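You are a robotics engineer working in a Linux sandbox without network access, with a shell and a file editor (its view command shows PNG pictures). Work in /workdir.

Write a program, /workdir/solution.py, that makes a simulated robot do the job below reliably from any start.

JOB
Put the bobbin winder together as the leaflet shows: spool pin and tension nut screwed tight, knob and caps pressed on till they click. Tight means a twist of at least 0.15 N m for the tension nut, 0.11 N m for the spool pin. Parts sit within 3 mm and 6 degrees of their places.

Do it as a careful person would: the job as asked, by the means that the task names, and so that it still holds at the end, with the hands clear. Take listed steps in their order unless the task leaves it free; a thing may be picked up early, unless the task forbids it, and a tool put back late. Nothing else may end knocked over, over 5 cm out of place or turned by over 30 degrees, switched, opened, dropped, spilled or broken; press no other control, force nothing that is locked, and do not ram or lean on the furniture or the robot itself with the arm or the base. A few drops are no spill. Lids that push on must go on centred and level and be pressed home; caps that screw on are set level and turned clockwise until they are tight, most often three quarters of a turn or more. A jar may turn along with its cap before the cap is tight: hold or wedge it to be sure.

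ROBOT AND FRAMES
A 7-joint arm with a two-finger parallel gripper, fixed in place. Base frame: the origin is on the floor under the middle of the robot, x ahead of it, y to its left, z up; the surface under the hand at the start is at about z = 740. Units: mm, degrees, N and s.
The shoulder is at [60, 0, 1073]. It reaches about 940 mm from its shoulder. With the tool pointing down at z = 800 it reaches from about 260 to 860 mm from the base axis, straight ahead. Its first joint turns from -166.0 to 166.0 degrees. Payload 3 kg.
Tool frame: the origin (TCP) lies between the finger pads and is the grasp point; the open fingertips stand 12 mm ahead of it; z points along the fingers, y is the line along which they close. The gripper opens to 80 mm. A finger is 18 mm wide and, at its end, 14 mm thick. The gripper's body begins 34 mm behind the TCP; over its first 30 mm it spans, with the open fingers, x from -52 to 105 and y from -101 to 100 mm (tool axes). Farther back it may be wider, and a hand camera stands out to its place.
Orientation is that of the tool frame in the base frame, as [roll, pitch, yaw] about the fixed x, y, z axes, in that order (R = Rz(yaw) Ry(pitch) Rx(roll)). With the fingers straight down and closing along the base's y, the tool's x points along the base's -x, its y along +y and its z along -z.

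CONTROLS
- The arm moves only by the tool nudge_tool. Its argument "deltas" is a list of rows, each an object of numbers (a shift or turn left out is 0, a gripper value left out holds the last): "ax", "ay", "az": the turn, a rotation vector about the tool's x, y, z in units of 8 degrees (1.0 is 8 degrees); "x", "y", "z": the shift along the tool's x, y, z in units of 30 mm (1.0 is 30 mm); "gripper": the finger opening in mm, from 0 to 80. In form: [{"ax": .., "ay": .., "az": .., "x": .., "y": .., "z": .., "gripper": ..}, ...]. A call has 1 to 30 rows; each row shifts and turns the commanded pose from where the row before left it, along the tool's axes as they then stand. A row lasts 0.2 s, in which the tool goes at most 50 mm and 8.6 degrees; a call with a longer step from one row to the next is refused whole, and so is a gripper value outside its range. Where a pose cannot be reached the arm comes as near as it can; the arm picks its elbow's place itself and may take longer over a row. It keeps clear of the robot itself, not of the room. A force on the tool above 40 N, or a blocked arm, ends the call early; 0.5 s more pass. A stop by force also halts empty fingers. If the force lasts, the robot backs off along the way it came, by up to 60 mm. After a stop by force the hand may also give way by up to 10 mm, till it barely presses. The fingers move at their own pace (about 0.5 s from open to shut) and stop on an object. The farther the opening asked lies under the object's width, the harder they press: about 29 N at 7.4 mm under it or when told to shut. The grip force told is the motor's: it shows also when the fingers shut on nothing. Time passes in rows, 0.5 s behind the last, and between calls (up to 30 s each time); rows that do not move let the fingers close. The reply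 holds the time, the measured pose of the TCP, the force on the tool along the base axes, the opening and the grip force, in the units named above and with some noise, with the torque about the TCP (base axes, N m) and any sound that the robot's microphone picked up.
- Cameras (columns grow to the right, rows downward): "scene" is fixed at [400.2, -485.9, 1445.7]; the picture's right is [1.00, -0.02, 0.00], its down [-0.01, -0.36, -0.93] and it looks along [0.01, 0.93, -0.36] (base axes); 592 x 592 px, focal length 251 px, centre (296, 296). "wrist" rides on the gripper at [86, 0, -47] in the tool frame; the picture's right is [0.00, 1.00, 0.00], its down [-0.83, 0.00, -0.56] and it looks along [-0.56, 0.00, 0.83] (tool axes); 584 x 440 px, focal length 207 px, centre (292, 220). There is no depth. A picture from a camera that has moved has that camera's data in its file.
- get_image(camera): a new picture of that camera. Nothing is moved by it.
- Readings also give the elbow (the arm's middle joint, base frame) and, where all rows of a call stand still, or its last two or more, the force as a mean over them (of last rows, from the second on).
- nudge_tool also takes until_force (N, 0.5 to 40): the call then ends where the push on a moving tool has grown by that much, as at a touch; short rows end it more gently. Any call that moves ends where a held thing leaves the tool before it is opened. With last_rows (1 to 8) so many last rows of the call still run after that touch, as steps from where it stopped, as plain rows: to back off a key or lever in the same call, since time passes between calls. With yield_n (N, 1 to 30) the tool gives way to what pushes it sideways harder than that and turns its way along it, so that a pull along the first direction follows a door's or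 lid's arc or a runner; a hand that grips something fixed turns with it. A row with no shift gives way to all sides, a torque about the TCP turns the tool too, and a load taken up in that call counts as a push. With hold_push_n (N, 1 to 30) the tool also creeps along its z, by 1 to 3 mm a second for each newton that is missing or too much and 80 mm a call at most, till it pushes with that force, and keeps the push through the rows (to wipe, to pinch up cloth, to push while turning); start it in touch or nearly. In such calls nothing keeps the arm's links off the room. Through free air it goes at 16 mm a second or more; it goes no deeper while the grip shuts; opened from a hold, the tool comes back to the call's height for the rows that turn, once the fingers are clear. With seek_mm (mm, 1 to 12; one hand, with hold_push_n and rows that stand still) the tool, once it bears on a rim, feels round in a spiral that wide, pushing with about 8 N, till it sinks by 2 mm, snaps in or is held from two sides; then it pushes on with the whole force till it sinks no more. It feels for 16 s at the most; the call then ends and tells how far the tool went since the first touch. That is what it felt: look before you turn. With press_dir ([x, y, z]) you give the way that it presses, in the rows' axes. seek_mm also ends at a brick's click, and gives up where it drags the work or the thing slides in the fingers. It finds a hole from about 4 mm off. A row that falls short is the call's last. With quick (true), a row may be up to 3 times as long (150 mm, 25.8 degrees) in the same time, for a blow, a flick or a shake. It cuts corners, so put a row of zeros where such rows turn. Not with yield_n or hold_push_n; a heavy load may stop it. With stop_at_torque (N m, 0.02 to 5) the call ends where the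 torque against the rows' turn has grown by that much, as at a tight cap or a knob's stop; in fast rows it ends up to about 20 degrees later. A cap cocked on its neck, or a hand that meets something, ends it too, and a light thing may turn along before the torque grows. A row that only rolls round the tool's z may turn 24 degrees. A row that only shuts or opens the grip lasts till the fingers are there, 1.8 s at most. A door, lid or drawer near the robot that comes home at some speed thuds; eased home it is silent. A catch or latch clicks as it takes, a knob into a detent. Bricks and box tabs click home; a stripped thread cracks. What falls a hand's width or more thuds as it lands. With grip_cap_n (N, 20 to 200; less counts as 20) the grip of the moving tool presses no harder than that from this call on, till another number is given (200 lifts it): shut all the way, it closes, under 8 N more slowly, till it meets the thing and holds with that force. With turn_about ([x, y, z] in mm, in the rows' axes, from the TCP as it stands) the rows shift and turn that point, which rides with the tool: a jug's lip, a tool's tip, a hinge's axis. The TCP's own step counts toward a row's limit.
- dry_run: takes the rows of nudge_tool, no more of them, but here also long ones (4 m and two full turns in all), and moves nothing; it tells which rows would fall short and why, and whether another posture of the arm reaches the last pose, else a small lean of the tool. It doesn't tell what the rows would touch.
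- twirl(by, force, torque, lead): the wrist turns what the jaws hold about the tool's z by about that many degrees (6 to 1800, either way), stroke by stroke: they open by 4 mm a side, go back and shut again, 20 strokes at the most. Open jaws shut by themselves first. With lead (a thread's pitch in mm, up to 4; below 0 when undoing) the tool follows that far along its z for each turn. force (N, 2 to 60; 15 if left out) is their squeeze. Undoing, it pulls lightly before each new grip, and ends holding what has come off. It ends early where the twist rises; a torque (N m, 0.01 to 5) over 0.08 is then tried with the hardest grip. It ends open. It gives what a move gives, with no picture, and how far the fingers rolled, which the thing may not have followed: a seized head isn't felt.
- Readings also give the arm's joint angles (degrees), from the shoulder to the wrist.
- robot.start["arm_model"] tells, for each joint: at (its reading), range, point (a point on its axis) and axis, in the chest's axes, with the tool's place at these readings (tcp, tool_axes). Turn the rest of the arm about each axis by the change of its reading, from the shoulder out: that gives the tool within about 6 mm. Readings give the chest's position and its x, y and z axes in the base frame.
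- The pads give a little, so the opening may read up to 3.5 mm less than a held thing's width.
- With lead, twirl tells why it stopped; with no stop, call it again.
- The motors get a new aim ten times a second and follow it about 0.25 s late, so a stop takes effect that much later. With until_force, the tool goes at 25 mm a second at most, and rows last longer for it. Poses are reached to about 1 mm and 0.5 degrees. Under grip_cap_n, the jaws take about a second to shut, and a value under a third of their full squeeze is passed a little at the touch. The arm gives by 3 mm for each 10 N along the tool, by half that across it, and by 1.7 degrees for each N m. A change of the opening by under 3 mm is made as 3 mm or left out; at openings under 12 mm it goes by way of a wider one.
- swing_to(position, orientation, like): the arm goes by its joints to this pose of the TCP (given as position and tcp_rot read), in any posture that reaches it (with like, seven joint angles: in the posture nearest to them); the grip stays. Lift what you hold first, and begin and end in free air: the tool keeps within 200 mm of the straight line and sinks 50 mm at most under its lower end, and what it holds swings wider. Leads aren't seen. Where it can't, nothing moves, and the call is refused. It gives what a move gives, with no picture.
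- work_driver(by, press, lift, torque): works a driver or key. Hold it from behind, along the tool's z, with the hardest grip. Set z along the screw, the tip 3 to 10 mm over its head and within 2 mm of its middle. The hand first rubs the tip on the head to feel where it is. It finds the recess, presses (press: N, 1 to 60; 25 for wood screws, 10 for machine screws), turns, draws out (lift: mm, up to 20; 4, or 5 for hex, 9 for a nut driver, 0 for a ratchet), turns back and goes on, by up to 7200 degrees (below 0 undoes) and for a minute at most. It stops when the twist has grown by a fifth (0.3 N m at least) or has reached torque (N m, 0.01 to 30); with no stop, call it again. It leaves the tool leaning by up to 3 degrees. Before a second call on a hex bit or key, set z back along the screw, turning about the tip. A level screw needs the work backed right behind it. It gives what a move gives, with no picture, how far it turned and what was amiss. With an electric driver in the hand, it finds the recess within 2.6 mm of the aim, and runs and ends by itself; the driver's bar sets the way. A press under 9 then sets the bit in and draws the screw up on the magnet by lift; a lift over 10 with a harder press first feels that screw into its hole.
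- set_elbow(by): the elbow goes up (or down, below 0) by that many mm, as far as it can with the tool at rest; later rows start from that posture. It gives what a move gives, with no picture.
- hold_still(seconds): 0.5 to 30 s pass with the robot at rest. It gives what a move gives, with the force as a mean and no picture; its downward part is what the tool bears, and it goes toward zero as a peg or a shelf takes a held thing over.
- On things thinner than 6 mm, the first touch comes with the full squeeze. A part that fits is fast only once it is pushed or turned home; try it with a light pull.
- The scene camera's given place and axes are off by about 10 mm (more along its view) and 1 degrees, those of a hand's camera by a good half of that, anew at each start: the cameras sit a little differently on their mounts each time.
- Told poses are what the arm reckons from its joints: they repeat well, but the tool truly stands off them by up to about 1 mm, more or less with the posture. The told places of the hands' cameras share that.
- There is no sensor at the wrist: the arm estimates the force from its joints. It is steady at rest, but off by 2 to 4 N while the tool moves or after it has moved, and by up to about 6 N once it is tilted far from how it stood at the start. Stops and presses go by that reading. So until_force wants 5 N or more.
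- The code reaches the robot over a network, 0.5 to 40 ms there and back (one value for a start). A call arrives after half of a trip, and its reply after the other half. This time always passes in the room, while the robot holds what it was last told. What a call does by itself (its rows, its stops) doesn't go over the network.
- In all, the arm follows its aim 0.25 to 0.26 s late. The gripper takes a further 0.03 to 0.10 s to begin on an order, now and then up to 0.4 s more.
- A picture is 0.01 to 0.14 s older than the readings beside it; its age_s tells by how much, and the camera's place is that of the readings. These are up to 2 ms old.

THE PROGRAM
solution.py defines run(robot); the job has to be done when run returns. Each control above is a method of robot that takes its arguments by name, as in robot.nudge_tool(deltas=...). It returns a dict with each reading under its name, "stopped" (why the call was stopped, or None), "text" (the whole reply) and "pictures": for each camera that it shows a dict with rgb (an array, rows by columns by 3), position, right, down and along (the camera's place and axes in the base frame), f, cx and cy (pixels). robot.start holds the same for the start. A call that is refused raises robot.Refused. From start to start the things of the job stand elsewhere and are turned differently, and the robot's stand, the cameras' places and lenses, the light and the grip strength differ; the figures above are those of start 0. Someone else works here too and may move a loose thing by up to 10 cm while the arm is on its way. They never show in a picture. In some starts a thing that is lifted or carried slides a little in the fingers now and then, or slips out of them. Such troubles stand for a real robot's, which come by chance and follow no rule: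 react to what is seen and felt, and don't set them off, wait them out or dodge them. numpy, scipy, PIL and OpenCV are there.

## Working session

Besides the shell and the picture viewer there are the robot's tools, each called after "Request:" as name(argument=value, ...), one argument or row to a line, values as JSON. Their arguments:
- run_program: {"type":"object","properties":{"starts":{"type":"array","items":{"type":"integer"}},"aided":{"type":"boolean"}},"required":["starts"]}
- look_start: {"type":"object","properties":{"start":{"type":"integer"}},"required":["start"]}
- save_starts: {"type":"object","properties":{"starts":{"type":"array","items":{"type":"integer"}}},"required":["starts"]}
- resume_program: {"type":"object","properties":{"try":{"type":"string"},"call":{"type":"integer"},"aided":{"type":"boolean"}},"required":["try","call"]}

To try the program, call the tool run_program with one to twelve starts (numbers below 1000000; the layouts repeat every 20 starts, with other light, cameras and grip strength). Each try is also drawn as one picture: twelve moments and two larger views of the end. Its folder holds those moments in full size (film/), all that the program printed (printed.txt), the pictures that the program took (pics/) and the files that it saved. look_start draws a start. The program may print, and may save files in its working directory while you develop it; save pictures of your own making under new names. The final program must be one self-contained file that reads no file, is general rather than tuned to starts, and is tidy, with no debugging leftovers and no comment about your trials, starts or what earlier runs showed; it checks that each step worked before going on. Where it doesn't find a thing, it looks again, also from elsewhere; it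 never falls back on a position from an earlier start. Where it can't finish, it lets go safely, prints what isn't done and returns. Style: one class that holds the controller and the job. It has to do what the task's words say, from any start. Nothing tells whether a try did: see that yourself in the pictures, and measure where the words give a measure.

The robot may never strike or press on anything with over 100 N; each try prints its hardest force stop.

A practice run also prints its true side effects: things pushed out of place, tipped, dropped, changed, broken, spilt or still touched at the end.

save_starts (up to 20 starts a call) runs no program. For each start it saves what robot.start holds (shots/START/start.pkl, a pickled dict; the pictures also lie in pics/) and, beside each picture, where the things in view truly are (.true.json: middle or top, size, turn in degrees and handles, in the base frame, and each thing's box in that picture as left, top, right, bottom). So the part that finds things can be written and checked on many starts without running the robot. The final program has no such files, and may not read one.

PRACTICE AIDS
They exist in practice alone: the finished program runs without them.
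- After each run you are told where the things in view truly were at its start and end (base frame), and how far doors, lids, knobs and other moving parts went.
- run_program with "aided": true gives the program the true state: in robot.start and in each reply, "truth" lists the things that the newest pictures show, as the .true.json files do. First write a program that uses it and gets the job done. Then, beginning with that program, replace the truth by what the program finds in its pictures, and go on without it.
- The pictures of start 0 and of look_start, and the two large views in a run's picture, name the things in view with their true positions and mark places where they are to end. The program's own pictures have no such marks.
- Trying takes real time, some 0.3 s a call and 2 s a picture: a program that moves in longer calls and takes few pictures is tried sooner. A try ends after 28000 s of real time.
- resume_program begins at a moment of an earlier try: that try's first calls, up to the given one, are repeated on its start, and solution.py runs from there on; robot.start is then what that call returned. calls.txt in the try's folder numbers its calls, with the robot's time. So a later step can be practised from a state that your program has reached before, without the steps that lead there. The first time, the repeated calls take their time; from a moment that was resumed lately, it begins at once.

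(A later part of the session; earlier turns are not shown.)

```bash
cd /workdir && ls && wc -l src/*.py && cat build.sh && cat src/i_job.py
```

```text
build.sh
dev
old
pics
runs
shots
solution.py
src
start0
tab.py
v
  112 src/a_geom.py
  141 src/b_model.py
  125 src/c_calib.py
  139 src/d_fit.py
   48 src/f_room.py
  254 src/g_find.py
  122 src/h_plan.py
  584 src/i_job.py
 1525 total
#!/bin/sh
cd /workdir
if [ "$1" = final ]; then cat src/*.py > solution.py; else cat src/*.py dev/debug.py $1 > solution.py; fi
python3 -c "import ast;ast.parse(open('solution.py').read())" && wc -l solution.py


# ---------------------------------------------------------------------------- the controller and the job

ATTEMPTS = 6
WRIST_MIDDLE = -45.0
FOREARM_LEAN = 32.0
STILL = {"x": 0.0}
CALIBRATION_POSES = (((0, 110, 200), 90, 22), ((-90, 110, 185), 40, 10), ((-50, 125, 215), 0, 0),
                     ((0, 100, 235), 90, -20), ((50, 125, 215), 180, 0), ((90, 110, 185), 140, 10),
                     ((0, 110, 160), 90, 0), ((60, -10, 150), 90, 0), ((-60, -10, 150), 90, 0))
SURVEY_SPOTS = ((-120, 45), (-240, 45), (-240, -85), (-120, -85), (0, -85), (120, -85), (240, -85), (240, 45),
                (120, 45), (0, 45))


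class WinderAssembly:
    """Finds the kit and its parts, and fits them one by one. A RuntimeError is a mishap worth another attempt."""

    def __init__(self, robot):
        self.robot = robot
        self.kit = pose((0, 0, 0))  # the kit frame in the robot's frame; all other poses are in the kit frame
        self.plate = pose((0, 0, 0))
        self.crank = 0.0  # the wheel's turn on the plate
        self.loose, self.fitted = [], []  # sightings of parts; steps whose parts are on their posts
        self.held = self.taken_from = self.left_at = self.wood = None
        self.least_width = 0.0  # under this opening, the held part is gone
        self.clarity = 1.0  # the support that a true fit of the plate has with this camera
        self.clicked = False
        self.note(robot.start)
        view = make_view(robot.start["pictures"]["wrist"], self.kit)
        self.mount = np.r_[(view.eye - self.tool.origin) @ view.axes, 0, 0, 0]

    # ---- moving

    def note(self, reply):
        self.reply, self.width = reply, reply["width"]
        axes = Rotation.from_euler("xyz", reply["tcp_rot"], degrees=True).as_matrix()
        self.tool = relative(self.kit, pose(reply["position"], axes))
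        self.clicked |= any(sound in str(reply.get("heard")) for sound in ("snap", "click"))
        return reply["stopped"]

    def rows(self, way, pace, turn_pace=8.0):
        """Rows for nudge_tool that lead through the poses in straight lines."""
        rows, last = [], self.tool
        for goal in way:
            start, leg = last, relative(last, goal)
            spin = spin_of(leg.axes)
            count = int(max(np.linalg.norm(leg.origin) / pace, np.linalg.norm(spin) / turn_pace)) + 1
            for share in np.arange(1, count + 1) / count:
                at = compose(start, pose(leg.origin * share, spun(spin * share)))
                row, last = relative(last, at), at
                rows.append(dict(zip(("x", "y", "z", "ax", "ay", "az"),
                                     np.r_[row.origin / 30, spin_of(row.axes) / 8].tolist())))
        return rows

    def nudge(self, rows, **options):
        """Runs rows, and tells why they were stopped if they were."""
        for first in range(0, len(rows), 30):
            stopped = self.note(self.robot.nudge_tool(deltas=rows[first:first + 30], **options))
            if self.held and self.width < self.least_width:
                raise RuntimeError(f"the {self.held.name} has slipped in the fingers")
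            if stopped:
                return stopped

    def glide(self, *way, pace=40):
        """Moves through free air."""
        stopped = self.nudge(self.rows(way, pace) + [STILL] * 2)
        error = relative(self.tool, way[-1])
        if stopped or np.linalg.norm(error.origin) > 10 or np.linalg.norm(spin_of(error.axes)) > 5:
            raise RuntimeError(f"the arm fell short of its aim ({stopped or 'out of reach'})")

    def feel(self, goal, force=7, pace=1.0):
        """Moves to a pose unless something is in the way, and tells whether it got there."""
        for _ in range(5):
            before = self.tool.origin
            if not self.nudge(self.rows([goal], pace), until_force=force):
                return True
            if np.linalg.norm(self.tool.origin - before) < 0.7:
                break
        return False

    def settle(self, goal):
        """Takes out what is left of the error at a pose."""
        for _ in range(4):
            error = relative(self.tool, goal)
            if abs(error.origin).max() < 0.45 and abs(spin_of(error.axes)).max() < 0.4:
                return
            self.glide(compose(self.tool, pose(error.origin * 0.7, error.axes)))

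    def grip(self, width):
        if abs(self.width - width) > 1.5:
            self.note(self.robot.nudge_tool(deltas=[{"gripper": float(width)}, STILL]))

    def bearing(self, tool):
        """The direction in which a tool pose lies from the robot."""
        return heading(tool.origin - inverse(self.kit).origin)

    def wrist_cost(self, tool):
        """Grows steeply toward the ends of the last joint's turn, both at a pose and with the hand swung down."""
        forearm = hand_axes(self.bearing(tool), FOREARM_LEAN)[:, 2] @ tool.axes
        turns = vec(heading(forearm * (-1, -1, 1)), self.bearing(tool) - yaw_of(tool))
        off_middle = abs(wrap(turns - WRIST_MIDDLE)).max()
        return 0.1 * (off_middle / 150) ** 2 + (max(off_middle - 135, 0) / 20) ** 2

    def crossing(self, goal, height, count=12):
        """Poses from over the tool to over goal, no lower than height, turning the way that the wrist allows."""
        ends = []
        for tool, about in ((self.tool, -self.reply["joint angles"][6]), (goal, -WRIST_MIDDLE)):
            about += self.bearing(tool)
            swing = spin_of(upright_to(-tool.axes[:, 2]))
            ends.append(np.r_[tool.origin[:2], max(tool.origin[2], height), about + wrap(yaw_of(tool) - about), swing])
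        return [pose(p[:3], spun(p[4:]) @ hand_axes(p[3])) for p in np.linspace(*ends, count)]

    def free_crossing(self, goal):
        """The lowest crossing that keeps the hand, and what it holds, clear of everything."""
        boxes, things = self.boxes(), self.obstacles()
        for height in range(60, 260, 15):
            way = self.crossing(goal, height, 24)
            if all(hand_room(tool, boxes, things).min() > 12 for tool in way):
                break
        return way

    def travel(self, goal):
        """Goes up, across and down to a pose. The elbow drifts as the hand turns, and is raised again on the way."""
        way = self.free_crossing(goal)
        for leg in (way[:1], way[2::3], [goal]):
            move = relative(self.tool, leg[-1])
            if np.linalg.norm(move.origin) + np.linalg.norm(spin_of(move.axes)) > 1.5:
                self.glide(*leg, pace=30 if self.held else 45)
            _, shoulder, upper_arm = self.reply["joint angles"][:3]
            if leg[-1] is way[-1] and abs(upper_arm) > 25 and shoulder > 15:
                self.note(self.robot.set_elbow(by=200))

    def first_in_reach(self, options, limit=np.inf):
        """Of (cost, tool poses, ...) options under a limit, the cheapest whose poses the arm reaches from above."""
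        refused = []
        for option in sorted((option for option in options if option[0] < limit), key=lambda option: option[0]):
            turns = np.array([tool.axes for tool in option[1]])
            if all(abs(turns - other).max() > 0.12 for other in refused):
                ways = [self.crossing(tool, 130, 6) + [tool] for tool in option[1]]
                if not any("would fall short" in self.robot.dry_run(deltas=self.rows(way, 400, 90)) for way in ways):
                    return option
                refused.append(turns)

    def best_of(self, options):
        option = self.first_in_reach(options)
        if not option:
            raise RuntimeError("there is no room for the hand")
        return option[1:]

    # ---- what stands where

    def seat_of(self, step):
        """The pose on the plate in which a step's part ends."""
        wheel = pose(AXLE.at, turn(UP, self.crank))
        foot = place(wheel, CRANK_PIN.at * (1, 1, 0)) if step.post is CRANK_PIN else step.post.at
        return pose(foot + UP * step.seat, wheel.axes)

    def over_seat(self, step, height):
        """The pose of a step's part on its post, with its bottom at a height over the plate."""
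        return raised(compose(self.plate, self.seat_of(step)), height - step.seat)

    def solids(self):
        """The posts and the fitted parts, as they stand on the plate."""
        stack = [(step.part, self.seat_of(step).origin) for step in self.fitted]
        stack += [(CRANK_PIN, place(self.seat_of(STEPS[0]), CRANK_PIN.at))] * bool(self.fitted)
        return [*POSTS, *(shape(*solid.profile, at=at) for solid, at in stack)]

    def fitted_parts(self):
        return [thing(step.name, self.over_seat(step, step.seat)) for step in self.fitted]

    def obstacles(self, but=None):
        """Points on the posts and on the parts that are not in the hand."""
        parts = self.fitted_parts() + [seen for seen in self.loose if seen is not but]
        return np.concatenate([place(self.plate, POST_SKINS), *map(points_of, parts)])

    def boxes(self):
        """The hand as it is now, with what it holds."""
        if not self.held:
            return hand_boxes(self.width)
        points = points_of(self.held)
        return np.r_[hand_boxes(self.width), [[points.min(0), points.max(0)]]]

    # ---- looking

    def look(self):
        picture = self.robot.get_image(camera="wrist")["pictures"]["wrist"]
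        view = make_view(picture, self.kit, self.tool, self.width)
        apply_mount(view, self.mount)
        view.clear = clear_of_hand(view, 2)
        if self.held:
            blot(view.clear, view, place(self.tool, points_of(self.held)))
        return view

    def look_at(self, point, yaw, sideways):
        """A near view of a point from as low as there is room, with the camera so far to the side of it."""
        boxes, things, options = self.boxes(), self.obstacles(), []
        for swing in (0, 30, -30, 60, -60, 120, -120):
            axes = hand_axes(yaw + swing)
            for height in range(35, 160, 10):
                tool = pose(point + UP * height + axes[:, 0] * (sideways - CAMERA[0]), axes)
                if hand_room(tool, boxes, things).min() > 14:
                    options.append((height / 100 + abs(swing) / 200 + self.wrist_cost(tool), [tool]))
                    break
        self.travel(self.best_of(options)[0][0])
        return self.look()

    def adopt_frame(self, kit):
        self.kit = kit
        self.note(self.reply)

    def find_kit(self):
        """Finds the plate roughly: in the first pictures, or else by looking about from above."""
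        robot_frame = pose((0, 0, 0))
        views = [make_view(picture, robot_frame) for picture in self.robot.start["pictures"].values()]
        score, kit = max(map(match_plate, views), key=lambda match: match[0])
        self.glide(raised(self.tool, max(BOARD_Z + 350 - self.tool.origin[2], 1)))
        lookouts = [pose(turn(UP, way) @ (500, 0, BOARD_Z), turn(UP, way - 90)) for way in (50, 15, 85, -20, -55)]
        for guess in [kit, *lookouts] if score > 0.25 else lookouts:
            self.adopt_frame(guess)
            self.glide(*self.crossing(pose((0, 0, 350), hand_axes(90)), 0))
            score, kit = match_plate(make_view(self.robot.get_image(camera="wrist")["pictures"]["wrist"], robot_frame))
            if score > 0.5:
                return self.adopt_frame(kit)
        raise RuntimeError("the winder's base plate is nowhere to be seen")

    def calibrate(self):
        """Learns the wrist camera's mount from views of the leaflet, and then the exact kit frame."""
        views = []
        for lift in (0, 25, 50):
            for at, yaw, lean in CALIBRATION_POSES:
                self.glide(pose(at + UP * lift, hand_axes(yaw, lean)))
                views.append(self.look())
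            self.mount, error = calibrate_mount(views, self.mount)
            plate, support = fit_plate(POSTS, self.plate, views)
            if error < 0.2 and support > 0.35:
                self.wood, self.clarity = wood_colour(views), support
                return self.adopt_frame(compose(self.kit, pose(plate.origin, turn(UP, heading(plate.axes[:, 0])))))
        raise RuntimeError("the views of the leaflet and the plate do not agree")

    def survey(self, attempt=0):
        """Finds the loose parts, from other places at each further attempt."""
        yaw, shift = ((90, (0, 0)), (60, (-25, 20)), (120, (25, -15)), (150, (-30, 10)))[attempt % 4]
        views = []
        for spot in SURVEY_SPOTS:
            self.travel(pose((*np.add(spot, shift), 150), hand_axes(yaw)))
            views.append(self.look())
            describe(views[-1], self.wood)
            for points in [place(self.plate, skin(post)) for post in POSTS] + list(map(points_of, self.fitted_parts())):
                blot(views[-1].open, views[-1], points)
        self.loose = find_parts([step.name for step in STEPS[len(self.fitted):]], views)

    def follow_plate(self, views):
        """Keeps track of the plate, which is free to slide, and of the wheel's turn on it."""
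        plate, support = fit_plate(self.solids(), self.plate, views, 0.6 * self.clarity)
        if support < 0.4 * self.clarity:
            raise RuntimeError("the plate is not where it was")
        self.plate = plate
        if self.fitted and STEPS[4] not in self.fitted:
            wheel, support = find_crank(self.over_seat(STEPS[0], STEPS[0].seat), views, (0, 8, -8, 16, -16))
            if support > 0.4:
                self.crank = heading(within(self.plate, place(wheel, CRANK_PIN.at)) - AXLE.at)

    def follow_held(self, view):
        """Keeps track of the held part, which may slide in the fingers."""
        near = SimpleNamespace(**vars(view) | {"clear": clear_of_hand(view, 0)})
        guess = compose(self.tool, self.held.at)
        at, support = fit_outline(outline_of([PARTS[self.held.name]]), guess, [near], within(guess, self.tool.origin),
                                  (3, 1, 3, 0.3, 5, 0.01), (6, 4, 3, 2, 1.5, 1.25, 1.25), frame=self.tool.axes)
        if support > 0.5 and np.linalg.norm(at.origin - guess.origin) > 2:
            self.held.at = relative(self.tool, at)

    def gap_under(self, step):
        """How far a step's part stands over its seat, by near views; None if they do not show it on its post."""
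        self.grip(80)
        top = place(self.over_seat(step, step.seat), UP * step.part.height)
        views = [self.look_at(top, yaw_of(self.tool), 86)]
        views.append(self.look_at(top - UP * 20, yaw_of(self.tool), 125))
        self.follow_plate(views)
< truncated lines 306-317 >
..."""(cost, [tool pose]) options for bringing a part, held like that, down on its post."""
        target = self.over_seat(step, step.rest + (3 if abs(held.axes[2, 2]) < 0.98 else 1))
        tools = [compose(pose(target.origin, target.axes @ turn(UP, spin)), inverse(held))
                 for spin in ((0,) if step.part.extras else range(0, 360, 10))]
        return [(self.cost_of(tool, step.part.girth + 10, things), [tool]) for tool in tools]

    def grasps(self, seen, holds_of, but=None):
        """(cost, [tool pose], part pose, opening) options for taking a part, cheapest first."""
        holds = [hold for at in readings(seen) for hold in holds_of(PARTS[seen.name], at)]
        things, options, least = self.obstacles(but), [], np.inf
        for cost, tool, at, span in sorted(holds, key=lambda hold: hold[0]):
            if cost > least + 1.2:
                break
            for play, extra in ((12, 0), (7, 0.3)):
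                options.append((cost + extra + self.cost_of(tool, span + play, things), [tool], at, span + play))
                least = min(least, options[-1][0])
        return sorted((option for option in options if option[0] < np.inf), key=lambda option: option[0])

    def with_seating(self, seen, options):
        """(cost, [tool pose], part pose, ...) options, each with the cost added of going on to the part's post."""
        step = next(step for step in STEPS[len(self.fitted):] if step.name == seen.name)
        things, costs, whole = self.obstacles(but=seen), {}, []
        for cost, way, at, *rest in options:
            held = relative(way[0], at)
            kind = tuple(np.round(np.r_[held.axes[:, 2] * 30, held.origin[2] / 6])) + (cost,) * len(step.part.extras)
            if kind not in costs:
                costs[kind] = min(option[0] for option in self.seatings(step, held, things))
            whole.append((cost + costs[kind], way, at, *rest))
        return whole

    def better_spots(self, seen):
        """(cost, pose) of the places on the board where a part, once let go in that pose, is easiest to take."""
        part, things, tilt = PARTS[seen.name], self.obstacles(but=seen), tilt_of(seen.at)
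        rest = min(part.rests, key=lambda rest: abs(rest - tilt))
        release, options = rest + 18 if tilt > 150 else rest, []
        for spot, way in product(open_spots(things, 6), range(0, 360, 30)):
            at, dropped = [laid(part, lowered(part, spot[None], laid(part, spot, way, angle).axes[:, 2])[0], way, angle)
                           for angle in (rest, release)]
            holds = holds_across(part, at, (rest - 42, rest - 26)) if rest else holds_from_above(part, at)[::4]
            options += [(cost + self.cost_of(tool, span + 12, things), [tool], at, dropped) for cost, tool, _, span in holds]
        options = self.with_seating(seen, [option for option in options if option[0] < np.inf])
        spots = {id(dropped): (cost, dropped) for cost, _, _, dropped in sorted(options, key=lambda option: -option[0])}
        return sorted(spots.values(), key=lambda spot: spot[0])[:20]

    def ways_to_better_spot(self, seen):
        """Grasps with a second tool pose that lays the part down where it is easier to take."""
        things, options = self.obstacles(but=seen), []
        for (cost, way, at, width), (later, target) in product(self.grasps(seen, holds_for_moving)[:20],
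                                                               self.better_spots(seen)):
            tool = compose(target, relative(at, way[0]))
            options.append((cost + later + self.cost_of(raised(tool, 1), width, things), way + [tool], at, width))
        return options

    def measure(self, seen):
        """Puts a loose part's exact pose, from near views, in the place of its rough one."""
        others, views = [other for other in self.loose if other is not seen] + self.fitted_parts(), []
        self.grip(80)
        for swing, sideways in ((None, 15), (0, 86), (80, 86)):
            top = np.r_[middle_of(seen)[:2], points_of(seen)[:, 2].max()]
            views.append(self.look_at(top, 90 if swing is None else yaw_of(self.tool) + swing, sideways))
            if len(views) > 1:
                exact = measure_part(seen, views, others, self.wood)
                if not exact:
                    raise RuntimeError(f"the {seen.name} is not where it was")
                seen.at = exact.at
                if tilt_of(seen.at) < 0.5:
                    break
        if PARTS[seen.name].extras:
            seen.at = find_crank(seen.at, views, range(0, 360, 8))[0]

    def take(self, seen, way, at, width):
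        """Grips a part, which then has the pose at, with the tool at the way's first pose, and lifts it."""
        part, tool = PARTS[seen.name], way[0]
        by_touch = part.band[1] < 3
        near = withdrawn(tool, max(points_of(seen)[:, 2].max() + 18 - tool.origin[2], 15))
        self.grip(width)
        self.travel(near)
        self.settle(near)
        self.feel(withdrawn(tool, 4), pace=2.5)
        self.feel(raised(tool, -2.5 if by_touch else 0), 6, 0.5)
        if self.tool.origin[2] > tool.origin[2] + 2.5:
            raise RuntimeError(f"something is in the way of the {seen.name}")
        self.grip(0)
        self.least_width = part.girth * 0.8 - 1
        if not self.least_width < self.width < width - 3:
            raise RuntimeError(f"the fingers have missed the {seen.name}")
        error = relative(self.tool, tool)
        error = pose(error.origin * (1, 0, not by_touch), spun(spin_of(error.axes) * (0, 1, 0)))
        self.loose = [other for other in self.loose if other is not seen]
        self.held, self.taken_from = thing(seen.name, compose(error, relative(tool, at))), self.tool
        self.glide(withdrawn(self.tool, 20), pace=10)

    def set_down(self, tool):
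        """Lowers the held part till it touches, with the tool at about that pose, and lets go of it."""
        self.travel(withdrawn(tool, 25))
        self.feel(withdrawn(tool, 4), pace=2.5)
        self.feel(raised(tool, -1.5), 6, 0.5)
        self.loose.append(thing(self.held.name, compose(self.tool, self.held.at)))
        self.let_go()

    def make_room(self, seen):
        """Moves the neighbour that is in a part's way, or else the fallen part itself; tells whether it could."""
        def cost_without(other):
            return min((option[0] for option in self.grasps(seen, holds_for_moving, other)), default=np.inf)

        near = [other for other in self.loose if other is not seen and 10 < PARTS[other.name].height
                and np.linalg.norm(middle_of(other) - middle_of(seen)) < 130]
        bar = cost_without(None) - 1
        for other in [other for other in near if cost_without(other) < bar] + [seen] * bool(tilt_of(seen.at) > 25):
            if other is not seen:
                self.measure(other)
            option = self.first_in_reach(self.ways_to_better_spot(other))
            if option:
                self.take(other, *option[1:])
                self.set_down(option[1][1])
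                return True
        return False

    def fetch(self, step):
        """Takes up the step's part in a way that suits its post, after making room for that if need be."""
        for bearable in (3, 3.5, 4, np.inf):
            sightings = [seen for seen in self.loose if seen.name == step.name]
            if not sightings:
                raise RuntimeError(f"the {step.name} is not to be seen")
            seen = max(sightings, key=lambda seen: seen.score)
            self.measure(seen)
            ways = self.with_seating(seen, self.grasps(seen, holds_for_post))
            option = self.first_in_reach(ways, bearable)
            if option or bearable == np.inf or not self.make_room(seen):
                return self.take(seen, *self.best_of([option] if option else ways))

    def let_go(self):
        """Opens the fingers a little and draws them up and off."""
        self.held, self.left_at = None, self.tool
        self.grip(min(self.width + 11, 80))
        self.nudge(self.rows([withdrawn(self.tool, 35)], 15))

    def insert(self, step):
        """Slides the held part down its post and lets go of it."""
        tool = self.best_of(self.seatings(step, self.held.at, self.obstacles()))[0][0]
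        upright = compose(tool, self.held.at).axes

        def carrying(height):
            return compose(pose(self.over_seat(step, height).origin, upright), inverse(self.held.at))

        def height():
            return place(self.tool, self.held.at.origin)[2] - self.over_seat(step, 0).origin[2]

        views = [self.look_at(self.over_seat(step, step.entry).origin, yaw_of(tool), 15)]
        self.travel(carrying(step.entry + 16))
        views.append(self.look())
        self.follow_plate(views)
        self.follow_held(views[-1])
        entered = step.entry - min((step.entry - step.rest) / 2, 5)
        if self.feel(carrying(step.entry + 3), pace=2):
            self.settle(carrying(step.entry + 3))
            self.feel(carrying(step.rest - 1.5))
        if height() > entered:
            self.nudge([STILL] * 5, hold_push_n=8, seek_mm=4, press_dir=(-self.tool.axes[2]).tolist())
            self.feel(raised(self.tool, min(step.rest - 1.5 - height(), -1)))
        if height() > entered:
            raise RuntimeError(f"the {step.name} does not go on its post")
        self.let_go()

    def put_on(self, step):
        self.fetch(step)
        self.insert(step)
        self.fitted.append(step)
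        if self.gap_under(step) is None:
            self.fitted.pop()
            raise RuntimeError(f"the {step.name} is not on its post")

    def recover(self, step, attempt):
        """After a mishap: puts back what is still in the fingers, and takes stock anew."""
        if self.held and self.width > 2:
            self.set_down(self.taken_from)
        else:
            self.let_go()
        self.grip(80)
        self.survey(attempt)

    # ---- making a part fast

    def go_over(self, point, width, lean=0.0, sweep=(0,)):
        """Brings the TCP to a point on the assembly from above, with room to turn through the sweep; gives its poses."""
        things, options = self.obstacles(), []
        for yaw in range(0, 360, 10):
            way = [pose(point, hand_axes(yaw + swing, lean)) for swing in sweep]
            cost = max(self.cost_of(tool, width, things) for tool in way)
            options.append((cost + abs(wrap(yaw - yaw_of(self.tool))) / 2000, way))
        way = self.best_of(options)[0]
        self.grip(width)
        self.travel(raised(way[0], 30))
        self.settle(raised(way[0], 30))
        if not self.feel(way[0], pace=2.5):
            raise RuntimeError("something is in the way of the fingers")
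        self.settle(way[0])
        return way

    def align(self, step):
        """The wheel may turn in the pads as they shut: takes it again as it was left, and turns its crank pin home."""
        if abs(self.crank) > 2:
            tool = self.left_at
            self.grip(step.part.girth + 10)
            self.travel(raised(tool, 30))
            self.feel(tool, pace=2.5)
            self.grip(0)
            self.feel(swung(self.tool, self.over_seat(step, 0).origin, -self.crank))
            self.let_go()
            self.crank = 0.0
            if self.gap_under(step) is None or abs(self.crank) > 4:
                raise RuntimeError("the crank pin does not point along the plate")

    def press(self, step):
        """Presses a part with the shut fingertips, harder and harder, till it clicks, and then once more."""
        home = place(self.over_seat(step, step.seat), UP * (step.part.height + FINGERTIP))
        tool = self.go_over(home + UP * 6, 0)[0]
        for force in (18, 25, 32, 39, 40):
            clicked = self.clicked
            self.nudge(self.rows([raised(tool, -24)], 1.0), until_force=force)
            if clicked:
                break
        gap = self.tool.origin[2] - home[2]
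        self.glide(raised(self.tool, 25), pace=15)
        if gap > (2.8 if self.clicked else 1.0):
            raise RuntimeError(f"the {step.name} has not clicked home")

    def run_down(self, step, force, torque):
        """Twirls a part down its thread till it stops with about that twist."""
        gap = self.gap_under(step)
        start = self.over_seat(step, step.rest if gap is None else step.seat + gap)
        self.go_over(place(start, UP * step.part.grip), step.part.girth + 12)
        for _ in range(4):
            stopped = self.note(self.robot.twirl(by=900, force=force, torque=torque, lead=1.0))
            if stopped:
                break
        self.glide(raised(self.tool, 45), pace=15)
        gap = self.gap_under(step)
        if not stopped or gap is None or gap > 1.5:
            raise RuntimeError(f"the {step.name} is not screwed down")
        return stopped

    def screw_by_rim(self, step):
        if "torque asked for" not in self.run_down(step, 20, 0.25):
            raise RuntimeError(f"the fingers slip on the {step.name}")

    def screw_by_shaft(self, step):
        """The thin shaft slips in the pads before it is tight, so the last of the turn is given at the knurl."""
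        self.run_down(step, 25, 0.07)
        way = self.go_over(place(self.over_seat(step, step.seat), UP * 16.5), 36, -47, (0, -12, -24))
        self.grip(0)
        stopped = self.nudge(self.rows(way[1:], 5, 1.5), stop_at_torque=0.25)
        self.let_go()
        if not stopped:
            raise RuntimeError(f"the {step.name} has not come tight")

    # ---- the job

    def persist(self, action, step, recover):
        """Tries an action till it works, recovering after each mishap."""
        for attempt in range(ATTEMPTS):
            try:
                if attempt:
                    recover(step, attempt)
                return action(step)
            except (RuntimeError, self.robot.Refused) as mishap:
                print(f"{step.name}: {mishap}")
        raise RuntimeError(f"no way was found to fit the {step.name}")

    def finish(self, step):
        finishes = {"align": self.align, "press": self.press, "screw by the rim": self.screw_by_rim,
                    "screw by the shaft": self.screw_by_shaft}
        if step.finish:
            self.persist(finishes[step.finish], step, lambda *_: self.let_go())

    def assemble(self):
        done = 0
        try:
            self.find_kit()
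            self.calibrate()
            self.survey()
            for step in STEPS:
                self.clicked = False
                self.persist(self.put_on, step, self.recover)
                self.finish(step)
                done += 1
            self.travel(pose((0, -60, 220), hand_axes(90)))
            print("The bobbin winder is assembled.")
        except (RuntimeError, self.robot.Refused) as failure:
            print(f"Stopped: {failure}. Not done: {', '.join(step.name for step in STEPS[done:])}.")


def run(robot):
    WinderAssembly(robot).assemble()
```

```bash
cd /workdir && sed -n 300,322p src/i_job.py && cat src/a_geom.py src/b_model.py
```

```text
        things, options, least = self.obstacles(but), [], np.inf
        for cost, tool, at, span in sorted(holds, key=lambda hold: hold[0]):
            if cost > least + 1.2:
                break
            for play, extra in ((12, 0), (7, 0.3)):
                options.append((cost + extra + self.cost_of(tool, span + play, things), [tool], at, span + play))
                least = min(least, options[-1][0])
        return sorted((option for option in options if option[0] < np.inf), key=lambda option: option[0])

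    def with_seating(self, seen, options):
        """(cost, [tool pose], part pose, ...) options, each with the cost added of going on to the part's post."""
        step = next(step for step in STEPS[len(self.fitted):] if step.name == seen.name)
        things, costs, whole = self.obstacles(but=seen), {}, []
        for cost, way, at, *rest in options:
            held = relative(way[0], at)
            kind = tuple(np.round(np.r_[held.axes[:, 2] * 30, held.origin[2] / 6])) + (cost,) * len(step.part.extras)
            if kind not in costs:
                costs[kind] = min(option[0] for option in self.seatings(step, held, things))
            whole.append((cost + costs[kind], way, at, *rest))
        return whole

    def better_spots(self, seen):
        """(cost, pose) of the places on the board where a part, once let go in that pose, is easiest to take."""
"""Assembles the bobbin winder in the leaflet's order, guided by the wrist camera and by touch."""
from functools import cache
from itertools import product
from types import SimpleNamespace

import cv2
import numpy as np
from scipy.optimize import least_squares
from scipy.spatial.transform import Rotation

# ---------------------------------------------------------------------------- geometry

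UP = np.array([0.0, 0.0, 1.0])
DOWN = np.diag([-1.0, 1.0, -1.0])


def vec(*values):
    return np.array(values, float)


def unit(v):
    return v / np.maximum(np.linalg.norm(v, axis=-1, keepdims=True), 1e-9)


def spun(rotation_vector):
    return Rotation.from_rotvec(rotation_vector, degrees=True).as_matrix()


def spin_of(axes):
    return Rotation.from_matrix(axes).as_rotvec(degrees=True)


def turn(axis, degrees):
    return spun(unit(np.asarray(axis, float)) * degrees)


def heading(v):
    return np.degrees(np.arctan2(v[1], v[0]))


def wrap(degrees):
    return (degrees + 180.0) % 360.0 - 180.0


def angle_between(a, b):
    return np.degrees(np.arccos(np.clip(a @ b, -1.0, 1.0)))


def upright_to(axis):
    """The shortest turn that takes the vertical to axis."""
    return turn(np.cross(UP, axis) + (1e-9, 0, 0), angle_between(UP, axis))


def pose(origin, axes=np.eye(3)):
    return SimpleNamespace(origin=np.array(origin, float), axes=axes)


def place(frame, points):
    """Points given in a frame, in the frame's parent."""
    return frame.origin + np.asarray(points) @ frame.axes.T


def within(frame, points):
    """Points given in a frame's parent, in the frame."""
    return (np.asarray(points) - frame.origin) @ frame.axes


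def compose(frame, inner):
    """A pose given in a frame, in the frame's parent."""
    return pose(place(frame, inner.origin), frame.axes @ inner.axes)


def relative(frame, outer):
    """A pose given in a frame's parent, in the frame."""
    return pose(within(frame, outer.origin), frame.axes.T @ outer.axes)


def inverse(frame):
    return relative(frame, pose((0, 0, 0)))


def raised(at, by):
    return pose(at.origin + UP * by, at.axes)


def tilt_of(at):
    return angle_between(UP, at.axes[:, 2])


def grid(*axes):
    return np.stack(np.meshgrid(*axes, indexing="ij"), -1)


def project(view, points):
    """Pixel coordinates of points; what lies behind the camera lands far outside the picture."""
    q = (points - view.eye) @ view.axes
    pixels = view.f * q[..., :2] / np.maximum(q[..., 2:], 1.0) + view.centre
    return np.where(q[..., 2:] > 1.0, pixels, -1e4)


def sample(image, pixels, method=cv2.INTER_LINEAR):
    """Image values at an array of pixel coordinates; zero outside the picture."""
    flat = pixels.reshape(-1, 2).astype(np.float32)
    count = len(flat)
    padded = np.pad(flat, ((0, 1024 - count % 1024), (0, 0))).reshape(-1, 1024, 2)
    values = cv2.remap(image, padded, None, method)
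    return values.reshape(-1, *image.shape[2:])[:count].reshape(*pixels.shape[:-1], *image.shape[2:])


def ramp(x, low, high):
    """Rises from 0 at low to 1 at high."""
    return np.clip((x - low) / (high - low), 0.0, 1.0)


# ---------------------------------------------------------------------------- the kit
# Kit frame: origin on the board under the middle of the winder's base plate,
# x along the plate (to the right when facing the leaflet), y toward the leaflet, z up.

BOARD_Z = 748.0
TABLE = -8.0
PLATE = 20.0
PLATE_HALF = vec(110, 55)
PLATE_CORNER = 16.5
PLATE_FILLET = 4.0
MAT = ((-277, -161), (277, 168))
TABLE_BOX = ((-2000, -2000, -500), (2000, 2000, TABLE))
BOARD_BOX = ((-245, -105, -50), (245, 355, 0))
PLATE_BOX = ((-110, -55, -50), (110, 55, PLATE))
RAIL_BOX = ((-63, 101, -50), (102, 109, 10))
NEIGHBOUR_BOXES = (((-900, -140, -50), (-362, 400, 45)), ((325, -100, -50), (900, 400, 40)))
FLAT_THINGS = np.array([TABLE_BOX, BOARD_BOX, PLATE_BOX, RAIL_BOX, *NEIGHBOUR_BOXES], float)
LEAFLET = pose((0, 152.5, 4), turn((1, 0, 0), 60))
LEAFLET_SIZE = vec(420, 302)
SLOPING_THINGS = np.array([((-212, -3, -150), (212, 305, 0)), ((-900, 0, -200), (-370, 330, -40))], float)


def shape(*profile, **traits):
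    """A solid of revolution. Its profile runs from bottom to top as (radius, height) pairs."""
    profile = np.array(profile, float)
    traits = dict(at=vec(0, 0, 0), extras=(), reversible=False) | traits
    return SimpleNamespace(profile=profile, radius=profile[:, 0].max(), height=profile[:, 1].max(), **traits)


AXLE = shape((0, 0), (10.9, 0), (10.9, 3.8), (5, 3.8), (5, 37), (4, 38), (0, 38), at=vec(60, 0, PLATE))
SPINDLE_POST = shape((0, 0), (6.5, 0), (6.5, 3.8), (3, 3.8), (3, 21), (2, 22), (0, 22), at=vec(2.8, 0, PLATE))
TENSION_POST = shape((0, 0), (8, 0), (8, 23.7), (3, 23.7), (3, 61), (2, 62), (0, 62), at=vec(-40, -25, PLATE))
STUD = shape((0, 0), (3, 0), (3, 9.8), (2.2, 10.5), (0, 10.5), at=vec(-80, 20, PLATE))
POSTS = (AXLE, SPINDLE_POST, TENSION_POST, STUD)
CRANK_PIN = shape((0, 0), (3, 0), (3, 13), (2, 14), (0, 14), at=vec(34, 0, 12))
PEGS = [shape((0, 0), (3, 0), (3, 7), (0, 7), at=vec(x, y, 0))
        for x, y in ((-105, 105), (-165, 80), (160, 0), (160, -65))]

# The parts, the most distinctive first. rests: the tilts at which one lies still on a flat top. The pads take it
# between the heights of band, where it is girth wide; from above, with the TCP at the height grip.
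PARTS = {
    "drive wheel": shape(
        (0, 12), (5.2, 12), (5.2, 0), (45, 0), (45, 12), (13, 12), (13, 25), (5.2, 25), (5.2, 13), (0, 13),
        extras=(CRANK_PIN,), colour="white", rests=(0,), band=(13, 25), girth=26, grip=25.5),
    "spool felt": shape(
        (0, 2), (3.3, 2), (3.3, 0), (20, 0), (20, 5), (3.3, 5), (3.3, 2.5), (0, 2.5),
        reversible=True, colour="red", rests=(0,), band=(0, 5), girth=40, grip=12.5),
    "spool": shape(
        (0, 20), (4.4, 20), (4.4, 0), (16, 0), (16, 3), (15.1, 3), (15.1, 42), (16, 42), (16, 45), (4.4, 45),
        (4.4, 25), (0, 25),
        reversible=True, colour="orange with white", rests=(0, 90), band=(12, 45), girth=32, grip=36),
    "crank knob": shape(
        (0, 14), (3.2, 14), (3.2, 0), (6.8, 0), (6.8, 15.4), (9.3, 19.7), (9.3, 30.2), (8.5, 32.2), (6.5, 33), (0, 33),
        colour="red", rests=(0, 83), band=(20, 31), girth=18.6, grip=28),
    "winder spindle": shape(
        (0, 18), (3.3, 18), (3.3, 0), (12, 0), (12, 12), (7.9, 12), (7.9, 25.6), (3, 25.6), (3, 39), (2, 40), (0, 40),
        colour="brass or black", rests=(0, 90, 107), band=(13, 25.6), girth=16, grip=25.5),
    "tension nut": shape(
        (0, 7), (3.2, 7), (3.2, 0), (8, 0), (8, 4), (12.2, 4), (12.2, 14), (3.2, 14), (3.2, 8), (0, 8),
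        colour="brass", rests=(0, 90), band=(4, 14), girth=25, grip=14),
    "hub cap": shape(
        (0, 10), (5.2, 10), (5.2, 0), (10.9, 0), (10.9, 9.8), (10.7, 10), (10.9, 10.4), (10.9, 12.6), (10.5, 13.7),
        (0, 14),
        colour="black", rests=(0, 90), band=(0, 13), girth=22, grip=14),
    "spool cap": shape(
        (0, 10), (3.2, 10), (3.2, 0), (11.9, 0), (11.9, 9.8), (11.7, 10), (11.9, 10.4), (11.9, 12.6), (11.5, 13.7),
        (0, 14),
        colour="white", rests=(0, 90), band=(0, 13), girth=24, grip=14),
    "spool pin": shape(
        (0, 10), (3.2, 10), (3.2, 0), (9.8, 0), (10.9, 1.1), (10.9, 15.3), (9.8, 16.4), (3, 16.4), (3, 75), (2, 76),
        (0, 76),
        colour="grey", rests=(0, 98), band=(24, 66), girth=6, grip=50),
    "bobbin": shape(
        (0, 5), (3.3, 5), (3.3, 0), (12.6, 0), (12.6, 0.8), (4.4, 0.8), (4.4, 10.2), (12.6, 10.2), (12.6, 11),
        (3.3, 11), (3.3, 6), (0, 6),
        reversible=True, colour="grey", rests=(0, 90), band=(0, 11), girth=25, grip=13.5),
    "tension disc": shape(
        (0, 0), (13, 0), (13, 1.5), (7, 3.5), (3.3, 3.5), (3.3, 0.5), (0, 0.5),
        reversible=True, colour="grey", rests=(0,), band=(0, 2), girth=26, grip=12),
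    "tension spring": shape(
        (0, 7), (4.8, 7), (4.8, 0), (6.3, 0), (6.3, 14.7), (4.8, 14.7), (4.8, 8), (0, 8),
        reversible=True, colour="grey", rests=(0, 90), band=(0, 14.5), girth=12.6, grip=14),
}


def leaflet_step(name, post, entry, seat, rest=None, finish=None):
    """Heights over the plate of a part's bottom: where it meets its post, where it ends, where it is let go."""
    return SimpleNamespace(name=name, part=PARTS[name], post=post, entry=entry, seat=seat, rest=rest or seat,
                           finish=finish)


STEPS = (
    leaflet_step("drive wheel", AXLE, 38, 3.8, finish="align"),
    leaflet_step("hub cap", AXLE, 38, 28.8, 30.8, "press"),
    leaflet_step("winder spindle", SPINDLE_POST, 22, 3.8),
    leaflet_step("bobbin", SPINDLE_POST, 43.8, 29.4),
    leaflet_step("crank knob", CRANK_PIN, 29.8, 15.8, 17.8, "press"),
    leaflet_step("tension disc", TENSION_POST, 62, 23.7),
    leaflet_step("tension disc", TENSION_POST, 62, 27.2),
    leaflet_step("tension spring", TENSION_POST, 62, 30.7),
    leaflet_step("tension nut", TENSION_POST, 62, 45.7, 50.9, "screw by the rim"),
    leaflet_step("spool pin", STUD, 10.5, 0, 6, "screw by the shaft"),
    leaflet_step("spool felt", STUD, 76, 16.4, 34),
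    leaflet_step("spool", STUD, 76, 21.4),
    leaflet_step("spool cap", STUD, 76, 66.4, 68.4, "press"),
)

# ---------------------------------------------------------------------------- the hand

CAMERA = vec(86, 0, -47)
FINGERTIP = 12.0
FINGER_BOXES = 6
CORNERS = grid(*[[0, 1]] * 3).reshape(8, 3)


def hand_axes(yaw, lean=0.0):
    """Tool axes with the camera facing along yaw; a positive lean swings the fingertips that way."""
    return turn(UP, yaw) @ turn((0, -1, 0), lean) @ DOWN


def yaw_of(tool):
    """The way that the camera would face if the hand swung back to straight down."""
    return heading(-upright_to(-tool.axes[:, 2]).T @ tool.axes[:, 0])


def hand_boxes(width):
    """The hand as boxes in the tool frame: rows of lowest and highest corners, the fingers first."""
    w = width / 2
    finger = [((-9, w, -6), (9, w + 14.5, FINGERTIP)),
              ((-10, w + 7, -15), (10, w + 21, -6)),
              ((-10.5, w + 11, -34), (10.5, w + 27, -15))]
    other = [((a[0], -b[1], a[2]), (b[0], -a[1], b[2])) for a, b in finger]
    body = [((-19, -101, -45), (19, 101, -34)),
            ((-35, -104, -128), (35, 104, -45)),
            ((-52, -17, -80), (-28, 17, -44)),
            ((70, -18, -82), (105, 18, -45)),
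            ((30, -27, -100), (80, 27, -50)),
            ((-55, -55, -290), (55, 55, -128))]
    return np.array(finger + other + body, float)
```

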